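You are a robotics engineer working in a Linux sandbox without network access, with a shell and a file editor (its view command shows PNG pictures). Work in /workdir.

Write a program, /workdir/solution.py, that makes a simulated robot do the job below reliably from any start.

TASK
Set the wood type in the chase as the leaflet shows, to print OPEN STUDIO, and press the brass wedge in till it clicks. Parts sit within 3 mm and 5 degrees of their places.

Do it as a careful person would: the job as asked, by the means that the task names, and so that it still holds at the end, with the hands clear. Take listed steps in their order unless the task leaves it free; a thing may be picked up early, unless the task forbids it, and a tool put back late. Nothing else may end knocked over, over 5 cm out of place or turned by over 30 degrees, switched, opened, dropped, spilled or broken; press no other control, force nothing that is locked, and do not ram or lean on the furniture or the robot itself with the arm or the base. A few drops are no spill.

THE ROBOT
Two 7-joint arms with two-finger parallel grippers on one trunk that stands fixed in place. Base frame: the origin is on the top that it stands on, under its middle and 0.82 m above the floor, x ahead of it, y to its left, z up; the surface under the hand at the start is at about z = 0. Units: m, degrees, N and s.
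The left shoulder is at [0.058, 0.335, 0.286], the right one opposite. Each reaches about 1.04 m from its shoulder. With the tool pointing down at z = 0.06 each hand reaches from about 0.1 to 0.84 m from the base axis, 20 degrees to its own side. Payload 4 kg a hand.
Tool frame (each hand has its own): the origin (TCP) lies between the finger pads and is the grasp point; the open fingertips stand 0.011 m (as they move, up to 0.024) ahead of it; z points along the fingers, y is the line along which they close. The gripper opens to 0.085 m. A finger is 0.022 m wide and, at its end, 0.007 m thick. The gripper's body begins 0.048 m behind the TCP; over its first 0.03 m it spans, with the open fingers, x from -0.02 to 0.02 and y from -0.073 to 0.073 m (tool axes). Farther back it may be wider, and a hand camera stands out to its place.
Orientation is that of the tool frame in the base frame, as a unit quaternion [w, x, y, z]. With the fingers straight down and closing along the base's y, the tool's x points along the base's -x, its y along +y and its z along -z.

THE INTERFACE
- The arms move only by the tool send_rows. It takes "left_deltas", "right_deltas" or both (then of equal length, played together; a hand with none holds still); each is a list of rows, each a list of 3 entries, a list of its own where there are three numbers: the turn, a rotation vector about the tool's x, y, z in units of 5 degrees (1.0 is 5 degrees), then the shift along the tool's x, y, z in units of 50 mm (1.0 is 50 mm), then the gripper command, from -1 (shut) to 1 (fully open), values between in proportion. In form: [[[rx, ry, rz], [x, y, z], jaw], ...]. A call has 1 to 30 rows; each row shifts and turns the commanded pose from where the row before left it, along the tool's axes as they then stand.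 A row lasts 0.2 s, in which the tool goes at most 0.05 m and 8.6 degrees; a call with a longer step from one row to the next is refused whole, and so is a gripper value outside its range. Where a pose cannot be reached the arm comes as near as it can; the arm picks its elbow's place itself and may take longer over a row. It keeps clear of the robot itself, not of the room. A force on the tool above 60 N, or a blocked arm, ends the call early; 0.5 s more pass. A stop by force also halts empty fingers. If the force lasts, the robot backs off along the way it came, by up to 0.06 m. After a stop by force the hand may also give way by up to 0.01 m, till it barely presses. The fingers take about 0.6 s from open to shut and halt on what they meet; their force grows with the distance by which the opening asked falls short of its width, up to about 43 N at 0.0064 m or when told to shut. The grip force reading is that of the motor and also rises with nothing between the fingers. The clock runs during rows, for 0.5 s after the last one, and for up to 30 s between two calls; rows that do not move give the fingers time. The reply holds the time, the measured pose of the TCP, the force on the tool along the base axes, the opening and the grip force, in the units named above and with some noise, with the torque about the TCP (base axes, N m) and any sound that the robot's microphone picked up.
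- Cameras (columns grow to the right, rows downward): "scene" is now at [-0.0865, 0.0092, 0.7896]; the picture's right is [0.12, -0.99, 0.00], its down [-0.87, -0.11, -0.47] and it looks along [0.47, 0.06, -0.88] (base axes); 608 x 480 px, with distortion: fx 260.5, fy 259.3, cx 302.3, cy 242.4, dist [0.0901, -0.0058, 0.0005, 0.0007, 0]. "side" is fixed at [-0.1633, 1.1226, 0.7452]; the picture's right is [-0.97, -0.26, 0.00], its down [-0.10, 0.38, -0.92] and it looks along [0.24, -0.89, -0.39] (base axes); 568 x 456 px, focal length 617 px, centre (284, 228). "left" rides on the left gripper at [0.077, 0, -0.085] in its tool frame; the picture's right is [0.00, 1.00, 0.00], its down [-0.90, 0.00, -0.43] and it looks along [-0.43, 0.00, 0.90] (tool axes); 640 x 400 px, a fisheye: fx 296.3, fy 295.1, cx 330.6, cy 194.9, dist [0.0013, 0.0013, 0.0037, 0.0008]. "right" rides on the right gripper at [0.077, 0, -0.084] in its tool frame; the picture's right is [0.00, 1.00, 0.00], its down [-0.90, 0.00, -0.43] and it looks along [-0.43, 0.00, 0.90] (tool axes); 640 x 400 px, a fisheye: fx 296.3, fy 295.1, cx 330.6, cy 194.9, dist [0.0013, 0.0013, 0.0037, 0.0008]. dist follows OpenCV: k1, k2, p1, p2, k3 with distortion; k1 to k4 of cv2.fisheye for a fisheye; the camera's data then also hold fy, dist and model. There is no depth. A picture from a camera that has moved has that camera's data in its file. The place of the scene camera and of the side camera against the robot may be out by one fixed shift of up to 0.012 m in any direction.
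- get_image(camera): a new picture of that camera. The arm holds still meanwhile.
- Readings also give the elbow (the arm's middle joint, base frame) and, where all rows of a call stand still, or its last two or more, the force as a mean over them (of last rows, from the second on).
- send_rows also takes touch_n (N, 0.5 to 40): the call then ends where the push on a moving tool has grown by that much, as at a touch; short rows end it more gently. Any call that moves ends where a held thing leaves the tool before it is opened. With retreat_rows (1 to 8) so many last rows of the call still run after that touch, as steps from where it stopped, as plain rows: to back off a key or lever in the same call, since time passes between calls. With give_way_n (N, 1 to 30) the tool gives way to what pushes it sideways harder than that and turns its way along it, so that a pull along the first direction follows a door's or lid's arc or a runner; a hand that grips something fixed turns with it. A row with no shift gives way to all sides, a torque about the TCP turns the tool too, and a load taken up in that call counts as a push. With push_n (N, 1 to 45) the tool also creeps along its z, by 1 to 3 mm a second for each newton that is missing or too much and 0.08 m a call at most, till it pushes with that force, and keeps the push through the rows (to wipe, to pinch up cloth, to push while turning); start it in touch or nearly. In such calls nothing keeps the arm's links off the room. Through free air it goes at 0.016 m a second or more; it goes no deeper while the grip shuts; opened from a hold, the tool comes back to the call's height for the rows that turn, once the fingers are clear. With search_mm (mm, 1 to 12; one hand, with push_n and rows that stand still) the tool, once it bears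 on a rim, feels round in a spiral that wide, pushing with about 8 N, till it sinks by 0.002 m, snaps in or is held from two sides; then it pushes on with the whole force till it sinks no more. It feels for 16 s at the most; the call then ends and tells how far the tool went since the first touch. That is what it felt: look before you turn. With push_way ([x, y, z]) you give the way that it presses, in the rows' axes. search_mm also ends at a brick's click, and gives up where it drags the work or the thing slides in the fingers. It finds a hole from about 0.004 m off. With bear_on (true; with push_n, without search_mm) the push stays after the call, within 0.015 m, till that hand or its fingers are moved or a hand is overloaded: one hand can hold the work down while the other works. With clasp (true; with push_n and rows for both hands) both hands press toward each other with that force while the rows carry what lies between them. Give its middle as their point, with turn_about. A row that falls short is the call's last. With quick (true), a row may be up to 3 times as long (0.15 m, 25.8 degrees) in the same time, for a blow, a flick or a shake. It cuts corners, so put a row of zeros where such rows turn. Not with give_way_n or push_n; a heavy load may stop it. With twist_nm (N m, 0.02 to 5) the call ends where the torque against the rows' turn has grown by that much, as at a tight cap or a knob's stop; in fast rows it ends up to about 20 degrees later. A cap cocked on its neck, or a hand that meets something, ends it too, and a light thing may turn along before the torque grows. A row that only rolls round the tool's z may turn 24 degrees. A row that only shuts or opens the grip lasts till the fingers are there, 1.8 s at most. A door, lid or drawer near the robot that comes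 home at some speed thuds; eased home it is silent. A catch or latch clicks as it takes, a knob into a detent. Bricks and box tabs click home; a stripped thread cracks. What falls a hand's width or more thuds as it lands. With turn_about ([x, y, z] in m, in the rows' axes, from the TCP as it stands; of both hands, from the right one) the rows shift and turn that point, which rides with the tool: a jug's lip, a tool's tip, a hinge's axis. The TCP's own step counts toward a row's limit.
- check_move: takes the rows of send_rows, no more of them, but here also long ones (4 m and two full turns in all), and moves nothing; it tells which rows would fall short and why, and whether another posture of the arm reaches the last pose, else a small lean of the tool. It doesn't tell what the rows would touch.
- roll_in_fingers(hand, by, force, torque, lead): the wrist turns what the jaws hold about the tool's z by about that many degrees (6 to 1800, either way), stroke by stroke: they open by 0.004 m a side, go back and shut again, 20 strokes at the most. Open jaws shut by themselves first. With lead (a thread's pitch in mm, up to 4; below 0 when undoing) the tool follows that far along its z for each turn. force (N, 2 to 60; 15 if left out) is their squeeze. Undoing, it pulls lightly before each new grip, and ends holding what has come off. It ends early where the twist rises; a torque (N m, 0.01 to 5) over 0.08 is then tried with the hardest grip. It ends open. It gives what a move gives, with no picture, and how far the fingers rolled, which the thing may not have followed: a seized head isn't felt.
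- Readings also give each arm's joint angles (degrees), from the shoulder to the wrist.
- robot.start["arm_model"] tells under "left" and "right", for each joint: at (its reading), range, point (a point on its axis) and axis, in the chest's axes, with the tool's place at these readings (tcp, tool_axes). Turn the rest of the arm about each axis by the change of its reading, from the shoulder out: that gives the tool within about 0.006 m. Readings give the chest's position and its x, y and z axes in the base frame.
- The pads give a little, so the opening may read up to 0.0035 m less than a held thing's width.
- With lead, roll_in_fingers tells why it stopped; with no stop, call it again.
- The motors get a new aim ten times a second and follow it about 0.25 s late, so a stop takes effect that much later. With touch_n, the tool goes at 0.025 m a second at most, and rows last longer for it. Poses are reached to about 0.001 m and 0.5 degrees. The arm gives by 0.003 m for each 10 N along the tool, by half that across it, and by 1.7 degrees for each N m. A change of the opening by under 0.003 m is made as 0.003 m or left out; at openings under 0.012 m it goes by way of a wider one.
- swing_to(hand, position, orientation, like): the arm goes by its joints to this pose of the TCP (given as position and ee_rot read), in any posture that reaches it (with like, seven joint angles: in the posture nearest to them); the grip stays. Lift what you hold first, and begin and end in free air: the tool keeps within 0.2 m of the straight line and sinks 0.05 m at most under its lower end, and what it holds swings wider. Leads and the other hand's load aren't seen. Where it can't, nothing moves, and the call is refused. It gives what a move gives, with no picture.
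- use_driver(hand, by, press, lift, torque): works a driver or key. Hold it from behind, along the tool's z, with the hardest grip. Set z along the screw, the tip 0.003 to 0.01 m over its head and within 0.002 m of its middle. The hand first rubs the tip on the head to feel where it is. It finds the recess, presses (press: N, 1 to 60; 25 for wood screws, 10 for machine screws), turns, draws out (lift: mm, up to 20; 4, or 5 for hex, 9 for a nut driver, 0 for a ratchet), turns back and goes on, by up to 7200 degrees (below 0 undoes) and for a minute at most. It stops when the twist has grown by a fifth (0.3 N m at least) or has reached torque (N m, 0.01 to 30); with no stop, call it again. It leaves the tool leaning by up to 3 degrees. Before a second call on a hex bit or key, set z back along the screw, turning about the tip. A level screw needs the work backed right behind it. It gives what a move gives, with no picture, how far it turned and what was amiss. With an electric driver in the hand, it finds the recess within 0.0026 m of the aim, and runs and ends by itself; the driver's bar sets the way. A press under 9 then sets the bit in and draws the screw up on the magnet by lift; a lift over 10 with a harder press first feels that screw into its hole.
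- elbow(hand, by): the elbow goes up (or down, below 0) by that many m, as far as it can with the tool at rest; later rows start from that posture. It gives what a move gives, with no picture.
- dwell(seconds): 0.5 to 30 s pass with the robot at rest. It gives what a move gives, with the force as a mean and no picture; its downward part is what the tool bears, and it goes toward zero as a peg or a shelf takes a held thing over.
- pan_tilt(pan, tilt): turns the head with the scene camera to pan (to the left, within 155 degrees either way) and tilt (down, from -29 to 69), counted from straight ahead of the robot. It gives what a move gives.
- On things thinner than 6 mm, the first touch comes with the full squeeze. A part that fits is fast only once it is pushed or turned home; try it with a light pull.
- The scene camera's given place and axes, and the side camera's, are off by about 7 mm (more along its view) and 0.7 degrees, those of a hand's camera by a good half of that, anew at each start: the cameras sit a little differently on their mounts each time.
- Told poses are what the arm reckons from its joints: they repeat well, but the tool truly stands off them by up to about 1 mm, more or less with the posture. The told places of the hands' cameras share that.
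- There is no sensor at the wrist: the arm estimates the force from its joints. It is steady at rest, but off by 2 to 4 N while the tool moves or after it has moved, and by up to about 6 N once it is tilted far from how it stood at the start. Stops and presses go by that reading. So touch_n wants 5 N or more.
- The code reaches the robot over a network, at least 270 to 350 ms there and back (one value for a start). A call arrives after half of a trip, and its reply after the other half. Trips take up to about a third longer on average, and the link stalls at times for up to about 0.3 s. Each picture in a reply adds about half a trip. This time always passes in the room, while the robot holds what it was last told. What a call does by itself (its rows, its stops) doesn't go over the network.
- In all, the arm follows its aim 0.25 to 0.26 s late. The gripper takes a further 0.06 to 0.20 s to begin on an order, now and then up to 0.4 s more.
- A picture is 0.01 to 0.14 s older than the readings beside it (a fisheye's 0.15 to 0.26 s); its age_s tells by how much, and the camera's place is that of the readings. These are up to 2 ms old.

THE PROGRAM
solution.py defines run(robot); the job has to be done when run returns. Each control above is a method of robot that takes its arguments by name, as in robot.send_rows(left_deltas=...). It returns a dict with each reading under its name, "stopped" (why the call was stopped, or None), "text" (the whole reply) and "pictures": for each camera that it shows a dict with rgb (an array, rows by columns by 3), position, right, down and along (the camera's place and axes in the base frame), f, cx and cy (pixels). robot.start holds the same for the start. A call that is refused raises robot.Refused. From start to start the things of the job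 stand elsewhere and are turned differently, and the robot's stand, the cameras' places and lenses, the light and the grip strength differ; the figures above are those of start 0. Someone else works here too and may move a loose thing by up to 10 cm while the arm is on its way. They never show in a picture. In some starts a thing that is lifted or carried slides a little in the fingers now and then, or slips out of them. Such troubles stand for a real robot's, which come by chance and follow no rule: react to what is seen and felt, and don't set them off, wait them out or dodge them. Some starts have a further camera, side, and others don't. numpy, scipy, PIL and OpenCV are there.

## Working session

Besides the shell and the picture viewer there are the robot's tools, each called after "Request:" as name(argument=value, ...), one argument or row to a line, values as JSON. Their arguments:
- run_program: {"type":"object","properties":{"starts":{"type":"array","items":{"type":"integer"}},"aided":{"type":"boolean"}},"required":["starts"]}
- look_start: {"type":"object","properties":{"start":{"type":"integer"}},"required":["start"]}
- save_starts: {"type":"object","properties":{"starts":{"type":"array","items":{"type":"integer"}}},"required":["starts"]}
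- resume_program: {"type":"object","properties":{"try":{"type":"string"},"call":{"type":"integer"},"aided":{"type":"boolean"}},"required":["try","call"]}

Start 0 reads:
clock: 0.0
left_position: [0.4839, 0.2473, 0.3112]
left_ee_rot: [0.0, 0.0, 1.0, 0.0]
left_wrist_force: [0.0, 0.0, 0.0]
left_moment: [0.0, 0.0, 0.0]
left_grip_width: 0.0853
left_finger_force: 0.0
left_joint angles: [-17.6, 22.2, -41.8, 84.1, 14.9, 79.4, 155.1]
left_elbow: [0.2061, 0.3841, 0.677]
right_position: [0.4428, -0.1227, 0.2845]
right_ee_rot: [0.0, 0.0, 1.0, 0.0]
right_wrist_force: [0.0, 0.0, 0.0]
right_moment: [0.0, 0.0, 0.0]
right_grip_width: 0.0853
right_finger_force: 0.1
right_joint angles: [3.8, 22.5, -35.6, 87.2, 13.4, 74.6, 139.2]
right_elbow: [0.2181, -0.3259, 0.676]
chest position: [0.0, -0.0001, 0.2858]
chest axes: [[1.0, 0.0, 0.0], [0.0, 1.0, 0.0], [0.0, 0.0, 1.0]]
head pan, tilt: [7.1, 61.8]
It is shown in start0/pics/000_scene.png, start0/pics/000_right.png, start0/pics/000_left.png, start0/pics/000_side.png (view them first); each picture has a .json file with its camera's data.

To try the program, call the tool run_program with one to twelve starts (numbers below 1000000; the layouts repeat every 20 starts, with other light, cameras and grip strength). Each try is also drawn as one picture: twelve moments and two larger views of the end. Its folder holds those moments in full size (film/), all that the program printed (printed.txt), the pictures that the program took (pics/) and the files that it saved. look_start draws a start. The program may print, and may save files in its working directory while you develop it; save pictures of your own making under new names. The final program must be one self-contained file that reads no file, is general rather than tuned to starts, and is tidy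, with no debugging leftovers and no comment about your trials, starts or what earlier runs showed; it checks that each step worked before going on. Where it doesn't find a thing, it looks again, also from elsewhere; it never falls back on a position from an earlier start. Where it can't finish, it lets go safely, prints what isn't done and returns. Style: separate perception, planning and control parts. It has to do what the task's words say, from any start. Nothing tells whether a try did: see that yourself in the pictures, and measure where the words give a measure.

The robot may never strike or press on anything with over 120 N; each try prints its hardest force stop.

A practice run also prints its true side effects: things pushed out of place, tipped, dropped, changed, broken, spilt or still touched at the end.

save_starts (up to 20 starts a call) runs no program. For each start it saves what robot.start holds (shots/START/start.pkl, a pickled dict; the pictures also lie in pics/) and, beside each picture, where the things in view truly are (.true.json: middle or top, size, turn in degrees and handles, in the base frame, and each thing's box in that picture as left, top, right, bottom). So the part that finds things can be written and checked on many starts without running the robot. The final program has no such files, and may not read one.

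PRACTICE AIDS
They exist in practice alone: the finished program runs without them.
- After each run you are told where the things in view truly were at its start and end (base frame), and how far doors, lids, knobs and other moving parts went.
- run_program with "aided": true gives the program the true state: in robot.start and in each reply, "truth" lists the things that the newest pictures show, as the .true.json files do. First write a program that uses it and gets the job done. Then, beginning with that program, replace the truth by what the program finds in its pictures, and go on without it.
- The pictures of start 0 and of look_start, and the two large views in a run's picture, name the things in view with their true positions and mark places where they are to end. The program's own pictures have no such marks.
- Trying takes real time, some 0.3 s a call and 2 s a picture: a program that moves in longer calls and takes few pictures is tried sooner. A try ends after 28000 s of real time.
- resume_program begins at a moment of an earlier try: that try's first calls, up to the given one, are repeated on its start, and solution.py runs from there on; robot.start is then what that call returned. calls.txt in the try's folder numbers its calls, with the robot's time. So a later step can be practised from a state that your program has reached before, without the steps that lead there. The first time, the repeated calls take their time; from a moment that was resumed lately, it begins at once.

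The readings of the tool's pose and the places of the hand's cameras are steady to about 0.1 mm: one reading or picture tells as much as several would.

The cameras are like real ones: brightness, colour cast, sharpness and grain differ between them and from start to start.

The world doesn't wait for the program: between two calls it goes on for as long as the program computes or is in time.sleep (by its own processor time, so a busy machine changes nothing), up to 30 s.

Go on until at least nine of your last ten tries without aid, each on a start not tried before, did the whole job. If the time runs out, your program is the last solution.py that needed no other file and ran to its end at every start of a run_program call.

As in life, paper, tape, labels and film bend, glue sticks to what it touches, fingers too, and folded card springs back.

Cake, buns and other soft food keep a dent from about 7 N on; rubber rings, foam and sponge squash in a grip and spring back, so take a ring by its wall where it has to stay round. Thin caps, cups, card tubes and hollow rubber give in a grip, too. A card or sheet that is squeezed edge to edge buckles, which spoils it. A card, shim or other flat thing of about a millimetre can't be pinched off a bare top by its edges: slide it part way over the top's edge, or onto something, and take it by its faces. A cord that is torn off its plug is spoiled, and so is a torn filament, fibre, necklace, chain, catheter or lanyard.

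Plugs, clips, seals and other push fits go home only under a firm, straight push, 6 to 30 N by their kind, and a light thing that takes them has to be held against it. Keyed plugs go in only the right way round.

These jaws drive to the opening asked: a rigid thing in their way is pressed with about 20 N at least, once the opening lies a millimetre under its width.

```bash
cd /workdir; ls -laR . | head -50; cat start0/pics/*.json
```

```text
.:
total 16
drwxr-xr-x  4 agent agent 4096 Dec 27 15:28 .
drwxr-xr-x 22 root  root  4096 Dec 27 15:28 ..
drwxr-xr-x  2 agent agent 4096 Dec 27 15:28 pics
drwxr-xr-x  3 agent agent 4096 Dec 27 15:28 start0

./pics:
total 8
drwxr-xr-x 2 agent agent 4096 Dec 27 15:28 .
drwxr-xr-x 4 agent agent 4096 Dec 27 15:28 ..

./start0:
total 12
drwxr-xr-x 3 agent agent 4096 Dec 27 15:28 .
drwxr-xr-x 4 agent agent 4096 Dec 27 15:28 ..
drwxr-xr-x 2 agent agent 4096 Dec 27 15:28 pics

./start0/pics:
total 1516
drwxr-xr-x 2 agent agent   4096 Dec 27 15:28 .
drwxr-xr-x 3 agent agent   4096 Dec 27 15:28 ..
-rw-r--r-- 1 agent agent    269 Jan  1  1970 000_left.json
-rw-r--r-- 1 agent agent 365176 Jan  1  1970 000_left.png
-rw-r--r-- 1 agent agent    272 Jan  1  1970 000_right.json
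-rw-r--r-- 1 agent agent 398438 Jan  1  1970 000_right.png
-rw-r--r-- 1 agent agent    276 Jan  1  1970 000_scene.json
-rw-r--r-- 1 agent agent 366510 Jan  1  1970 000_scene.png
-rw-r--r-- 1 agent agent    200 Jan  1  1970 000_side.json
-rw-r--r-- 1 agent agent 388138 Jan  1  1970 000_side.png
{"position": [0.406, 0.2478, 0.3949], "right": [-0.0011, 1.0, 0.0002], "down": [0.9025, 0.0009, 0.4305], "along": [0.4305, 0.0006, -0.9025], "f": 296.3, "cx": 330.6, "cy": 194.9, "fy": 295.1, "dist": [0.0013, 0.0013, 0.0037, 0.0008], "model": "fisheye", "age_s": 0.209}{"position": [0.3662, -0.1224, 0.3696], "right": [-0.0017, 1.0, -0.0001], "down": [0.9026, 0.0016, 0.4305], "along": [0.4305, 0.0006, -0.9026], "f": 296.3, "cx": 330.6, "cy": 194.9, "fy": 295.1, "dist": [0.0013, 0.0013, 0.0037, 0.0008], "model": "fisheye", "age_s": 0.226}{"position": [-0.0865, 0.0092, 0.7896], "right": [0.124, -0.9923, 0.0], "down": [-0.8743, -0.1093, -0.4729], "along": [0.4693, 0.0587, -0.8811], "f": 260.5, "cx": 302.3, "cy": 242.4, "fy": 259.3, "dist": [0.0901, -0.0058, 0.0005, 0.0007, 0], "model": "radial", "age_s": 0.031}{"position": [-0.1633, 1.1226, 0.7452], "right": [-0.9665, -0.2565, 0.0], "down": [-0.1004, 0.3783, -0.9202], "along": [0.2361, -0.8894, -0.3914], "f": 617.1, "cx": 284.0, "cy": 228.0, "age_s": 0.099}
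```

View /workdir/start0/pics/000_scene.png

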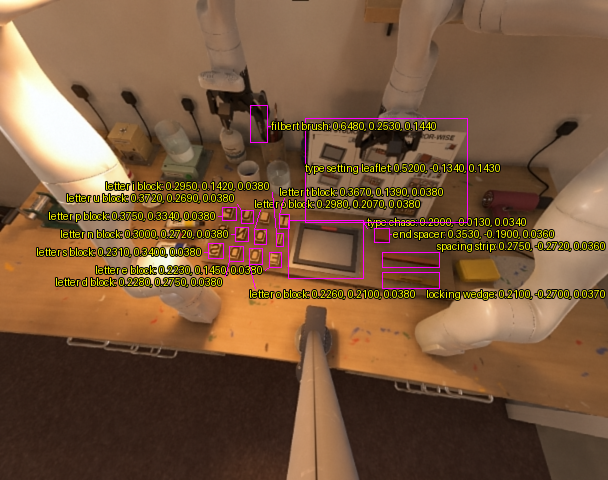

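View /workdir/start0/pics/000_right.png

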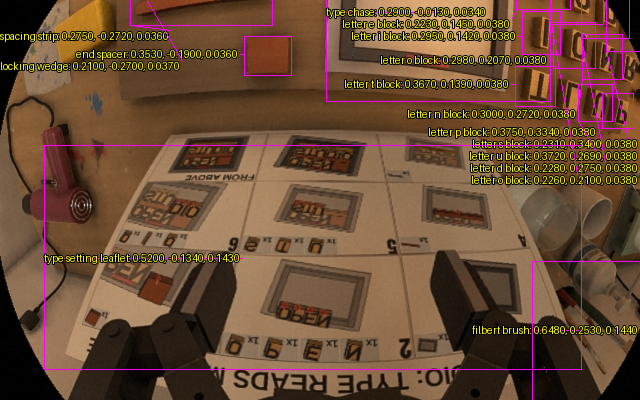

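View /workdir/start0/pics/000_left.png

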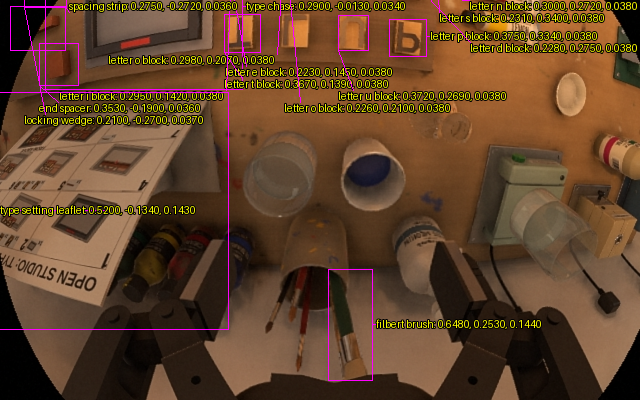

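View /workdir/start0/pics/000_side.png

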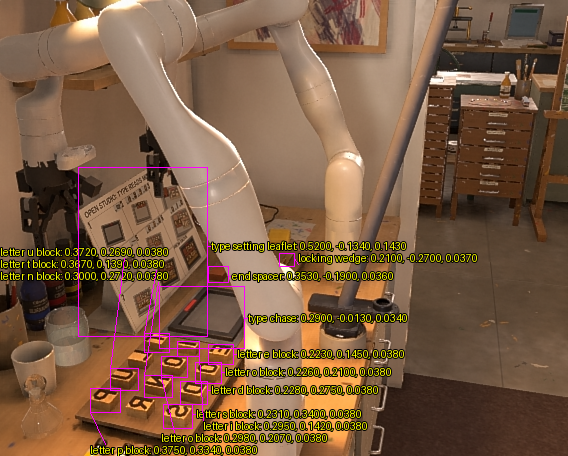

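Request:
save_starts(
  starts=[0,1,2,3,4,5,6,7,8,9,10,11,12,13,14,15,16,17,18,19],
)

```text
shots/0: start.pkl, pics/000_scene.true.json, pics/000_right.true.json, pics/000_left.true.json, pics/000_side.true.json
shots/1: start.pkl, pics/000_scene.true.json, pics/000_right.true.json, pics/000_left.true.json, pics/000_side.true.json
shots/2: start.pkl, pics/000_scene.true.json, pics/000_right.true.json, pics/000_left.true.json, pics/000_side.true.json
shots/3: start.pkl, pics/000_scene.true.json, pics/000_right.true.json, pics/000_left.true.json, pics/000_side.true.json
shots/4: start.pkl, pics/000_scene.true.json, pics/000_right.true.json, pics/000_left.true.json, pics/000_side.true.json
shots/5: start.pkl, pics/000_scene.true.json, pics/000_right.true.json, pics/000_left.true.json, pics/000_side.true.json
shots/6: start.pkl, pics/000_scene.true.json, pics/000_right.true.json, pics/000_left.true.json, pics/000_side.true.json
shots/7: start.pkl, pics/000_scene.true.json, pics/000_right.true.json, pics/000_left.true.json, pics/000_side.true.json
shots/8: start.pkl, pics/000_scene.true.json, pics/000_right.true.json, pics/000_left.true.json, pics/000_side.true.json
shots/9: start.pkl, pics/000_scene.true.json, pics/000_right.true.json, pics/000_left.true.json, pics/000_side.true.json
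shots/10: start.pkl, pics/000_scene.true.json, pics/000_right.true.json, pics/000_left.true.json, pics/000_side.true.json
shots/11: start.pkl, pics/000_scene.true.json, pics/000_right.true.json, pics/000_left.true.json, pics/000_side.true.json
shots/12: start.pkl, pics/000_scene.true.json, pics/000_right.true.json, pics/000_left.true.json, pics/000_side.true.json
shots/13: start.pkl, pics/000_scene.true.json, pics/000_right.true.json, pics/000_left.true.json, pics/000_side.true.json
shots/14: start.pkl, pics/000_scene.true.json, pics/000_right.true.json, pics/000_left.true.json, pics/000_side.true.json
shots/15: start.pkl, pics/000_scene.true.json, pics/000_right.true.json, pics/000_left.true.json, pics/000_side.true.json
shots/16: start.pkl, pics/000_scene.true.json, pics/000_right.true.json, pics/000_left.true.json, pics/000_side.true.json
shots/17: start.pkl, pics/000_scene.true.json, pics/000_right.true.json, pics/000_left.true.json, pics/000_side.true.json
shots/18: start.pkl, pics/000_scene.true.json, pics/000_right.true.json, pics/000_left.true.json, pics/000_side.true.json
shots/19: start.pkl, pics/000_scene.true.json, pics/000_right.true.json, pics/000_left.true.json, pics/000_side.true.json
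```

```bash
cd /workdir; nproc; free -g; python3 -V; python3 -c "import cv2, scipy, numpy; print(cv2.__version__, scipy.__version__, numpy.__version__)"; pip list 2>/dev/null | head -50
```

```text
2
               total        used        free      shared  buff/cache   available
Mem:               3           0           3           0           0           3
Swap:              0           0           0
Python 3.13.15
4.12.0 1.16.1 2.3.5
```

```bash
cd /workdir; ls shots/0 shots/0/pics; cat shots/0/pics/000_scene.true.json; echo; python3 -c "
import pickle
s=pickle.load(open('shots/0/start.pkl','rb'))
for k,v in s.items():
    if k=='pictures':
        for c,p in v.items(): print(c,{a:(b if a!='rgb' else b.shape) for a,b in p.items()})
    else: print(k,repr(v))
"
```

```text
shots/0:
pics
start.pkl

shots/0/pics:
000_left.json
000_left.png
000_left.true.json
000_right.json
000_right.png
000_right.true.json
000_scene.json
000_scene.png
000_scene.true.json
000_side.json
000_side.png
000_side.true.json
{"time_s": 0.0, "things": [{"name": "type chase", "centre": [0.29, -0.013, 0.034], "size": [0.226, 0.178, 0.015], "yaw": -92.0, "tilt": 0, "foot_top_z": [0.026, 0.041], "box": [288, 220, 363, 278]}, {"name": "letter o block", "centre": [0.298, 0.207, 0.038], "size": [0.03, 0.04, 0.023], "yaw": -92.0, "tilt": 0, "foot_top_z": [0.026, 0.049], "box": [254, 229, 266, 244]}, {"name": "letter p block", "centre": [0.375, 0.334, 0.038], "size": [0.03, 0.04, 0.023], "yaw": -92.0, "tilt": 0, "foot_top_z": [0.026, 0.049], "box": [222, 207, 236, 220]}, {"name": "letter e block", "centre": [0.223, 0.145, 0.038], "size": [0.03, 0.04, 0.023], "yaw": -92.0, "tilt": 0, "foot_top_z": [0.026, 0.049], "box": [269, 252, 281, 267]}, {"name": "letter n block", "centre": [0.3, 0.272, 0.038], "size":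 [0.03, 0.04, 0.023], "yaw": -92.0, "tilt": 0, "foot_top_z": [0.026, 0.049], "box": [235, 227, 248, 241]}, {"name": "letter s block", "centre": [0.231, 0.34, 0.038], "size": [0.03, 0.04, 0.023], "yaw": -92.0, "tilt": 0, "foot_top_z": [0.026, 0.049], "box": [208, 243, 223, 258]}, {"name": "letter t block", "centre": [0.367, 0.139, 0.038], "size": [0.03, 0.04, 0.023], "yaw": -92.0, "tilt": 0, "foot_top_z": [0.026, 0.049], "box": [279, 214, 289, 228]}, {"name": "letter u block", "centre": [0.372, 0.269, 0.038], "size": [0.03, 0.04, 0.023], "yaw": -92.0, "tilt": 0, "foot_top_z": [0.026, 0.049], "box": [241, 210, 253, 223]}, {"name": "letter d block", "centre": [0.228, 0.275, 0.038], "size": [0.03, 0.04, 0.023], "yaw": -92.0, "tilt": 0, "foot_top_z": [0.026, 0.049], "box": [229, 246, 243, 261]}, {"name": "letter i block", "centre": [0.295, 0.142, 0.038], "size": [0.014, 0.04, 0.023], "yaw": -92.0, "tilt": 0, "foot_top_z": [0.026, 0.049], "box": [276, 233, 283, 246]}, {"name": "letter o block", "centre": [0.226, 0.21, 0.038], "size": [0.03, 0.04, 0.023], "yaw": -92.0, "tilt": 0, "foot_top_z": [0.026, 0.049], "box": [249, 248, 262, 264]}, {"name": "end spacer", "centre": [0.353, -0.19, 0.036], "size": [0.044, 0.04, 0.019], "yaw": -92.0, "tilt": 0, "foot_top_z": [0.026, 0.045], "box": [374, 228, 389, 242]}, {"name": "spacing strip", "centre": [0.275, -0.272, 0.036], "size": [0.165, 0.016, 0.019], "yaw": -92.0, "tilt": 0, "foot_top_z": [0.026, 0.045], "box": [382, 252, 439, 267]}, {"name": "locking wedge", "centre": [0.21, -0.27, 0.037], "size": [0.164, 0.02, 0.022], "yaw": -92.0, "tilt": 0, "foot_top_z": [0.026, 0.049], "box": [382, 272, 439, 288]}, {"name": "type setting leaflet", "centre": [0.52, -0.134, 0.143], "size": [0.42, 0.145, 0.287], "yaw": -91.0, "tilt": 0, "foot_top_z":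 [0.0, 0.287], "box": [305, 118, 467, 222]}, {"name": "filbert brush", "centre": [0.648, 0.253, 0.144], "size": [0.02, 0.01, 0.28], "yaw": 126.0, "tilt": 172, "foot_top_z": [0.004, 0.284], "box": [250, 105, 267, 142]}]}
stopped None
text 'clock: 0.0\nleft_position: [0.4839, 0.2473, 0.3112]\nleft_ee_rot: [0.0, 0.0, 1.0, 0.0]\nleft_wrist_force: [0.0, 0.0, 0.0]\nleft_moment: [0.0, 0.0, 0.0]\nleft_grip_width: 0.0853\nleft_finger_force: 0.0\nleft_joint angles: [-17.6, 22.2, -41.8, 84.1, 14.9, 79.4, 155.1]\nleft_elbow: [0.2061, 0.3841, 0.677]\nright_position: [0.4428, -0.1227, 0.2845]\nright_ee_rot: [0.0, 0.0, 1.0, 0.0]\nright_wrist_force: [0.0, 0.0, 0.0]\nright_moment: [0.0, 0.0, 0.0]\nright_grip_width: 0.0853\nright_finger_force: 0.1\nright_joint angles: [3.8, 22.5, -35.6, 87.2, 13.4, 74.6, 139.2]\nright_elbow: [0.2181, -0.3259, 0.676]\nchest position: [0.0, -0.0001, 0.2858]\nchest axes: [[1.0, 0.0, 0.0], [0.0, 1.0, 0.0], [0.0, 0.0, 1.0]]\nhead pan, tilt: [7.1, 61.8]'
clock 0.0
left_position [0.4839, 0.2473, 0.3112]
left_ee_rot [0.0, 0.0, 1.0, 0.0]
left_wrist_force [0.0, 0.0, 0.0]
left_moment [0.0, 0.0, 0.0]
left_grip_width 0.0853
left_finger_force 0.0
left_joint angles [-17.6, 22.2, -41.8, 84.1, 14.9, 79.4, 155.1]
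left_elbow [0.2061, 0.3841, 0.677]
right_position [0.4428, -0.1227, 0.2845]
right_ee_rot [0.0, 0.0, 1.0, 0.0]
right_wrist_force [0.0, 0.0, 0.0]
right_moment [0.0, 0.0, 0.0]
right_grip_width 0.0853
right_finger_force 0.1
right_joint angles [3.8, 22.5, -35.6, 87.2, 13.4, 74.6, 139.2]
right_elbow [0.2181, -0.3259, 0.676]
chest position [0.0, -0.0001, 0.2858]
chest axes [[1.0, 0.0, 0.0], [0.0, 1.0, 0.0], [0.0, 0.0, 1.0]]
head pan, tilt [7.1, 61.8]
scene {'position': array([-0.0865,  0.0092,  0.7896]), 'right': array([ 0.124 , -0.9923,  0.    ]), 'down': array([-0.8743, -0.1093, -0.4729]), 'along': array([ 0.4693,  0.0587, -0.8811]), 'f': 260.5, 'cx': 302.3, 'cy': 242.4, 'fy': 259.3, 'dist': array([ 0.0901, -0.0058,  0.0005,  0.0007,  0.    ]), 'model': 'radial', 'age_s': 0.031, 'rgb': (480, 608, 3)}
right {'position': array([ 0.3662, -0.1224,  0.3696]), 'right': array([-1.7e-03,  1.0e+00, -1.0e-04]), 'down': array([0.9026, 0.0016, 0.4305]), 'along': array([ 4.305e-01,  6.000e-04, -9.026e-01]), 'f': 296.3, 'cx': 330.6, 'cy': 194.9, 'fy': 295.1, 'dist': array([0.0013, 0.0013, 0.0037, 0.0008]), 'model': 'fisheye', 'age_s': 0.226, 'rgb': (400, 640, 3)}
left {'position': array([0.406 , 0.2478, 0.3949]), 'right': array([-1.1e-03,  1.0e+00,  2.0e-04]), 'down': array([9.025e-01, 9.000e-04, 4.305e-01]), 'along': array([ 4.305e-01,  6.000e-04, -9.025e-01]), 'f': 296.3, 'cx': 330.6, 'cy': 194.9, 'fy': 295.1, 'dist': array([0.0013, 0.0013, 0.0037, 0.0008]), 'model': 'fisheye', 'age_s': 0.209, 'rgb': (400, 640, 3)}
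side {'position': array([-0.1633,  1.1226,  0.7452]), 'right': array([-0.9665, -0.2565,  0.    ]), 'down': array([-0.1004,  0.3783, -0.9202]), 'along': array([ 0.2361, -0.8894, -0.3914]), 'f': 617.1, 'cx': 284.0, 'cy': 228.0, 'age_s': 0.099, 'rgb': (456, 568, 3)}
arm_model {'left': {'at': [-17.58, 22.22, -41.84, 84.08, 14.87, 79.35, 155.12], 'range': [[-175.0, 175.0], [-126.0, 126.0], [-175.0, 175.0], [2.0, 145.0], [-175.0, 175.0], [-117.0, 117.0], [-175.0, 175.0]], 'point': [[0.06, 0.33, -0.1283], [0.0584, 0.3351, 0.0], [0.1323, 0.3652, 0.1948], [0.2058, 0.3835, 0.3912], [0.3893, 0.2916, 0.3543], [0.4837, 0.2477, 0.3347], [0.4836, 0.2475, 0.1673]], 'axis': [[0.0, 0.0, -1.0], [-0.3021, 0.9533, 0.0], [0.3604, 0.1142, 0.9258], [0.3637, 0.8967, -0.2522], [0.8916, -0.4135, -0.1846], [0.4207, 0.9072, 0.0001], [0.0002, 0.0, -1.0]], 'slides': [False, False, False, False, False, False, False], 'tcp': [0.4837, 0.2475, 0.0252], 'tool_axes': [[-1.0, 0.0, -0.0002], [0.0, 1.0, 0.0], [0.0002, 0.0, -1.0]]}, 'right': {'at': [3.76, 22.48, -35.64, 87.17, 13.39, 74.64, 139.15], 'range': [[-175.0, 175.0], [-126.0, 126.0], [-175.0, 175.0], [2.0, 145.0], [-175.0, 175.0], [-117.0, 117.0], [-175.0, 175.0]], 'point': [[0.06, -0.33, -0.1283], [0.0604, -0.3354, 0.0], [0.141, -0.3365, 0.1944], [0.2176, -0.3262, 0.3902], [0.3658, -0.1898, 0.3365], [0.4429, -0.1228, 0.3084], [0.4428, -0.1227, 0.1409]], 'axis': [[0.0, 0.0, 1.0], [-0.0655, 0.9979, 0.0], [-0.3816, -0.0251, -0.924], [-0.5904, 0.7757, 0.2228], [-0.7291, -0.6311, 0.2648], [-0.6545, 0.756, -0.0005], [-0.0004, 0.0003, 1.0]], 'slides': [False, False, False, False, False, False, False], 'tcp': [0.4429, -0.1227, -0.0011], 'tool_axes': [[-1.0, -0.0006, -0.0004], [-0.0006, 1.0, -0.0003], [0.0004, -0.0003, -1.0]]}}
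```

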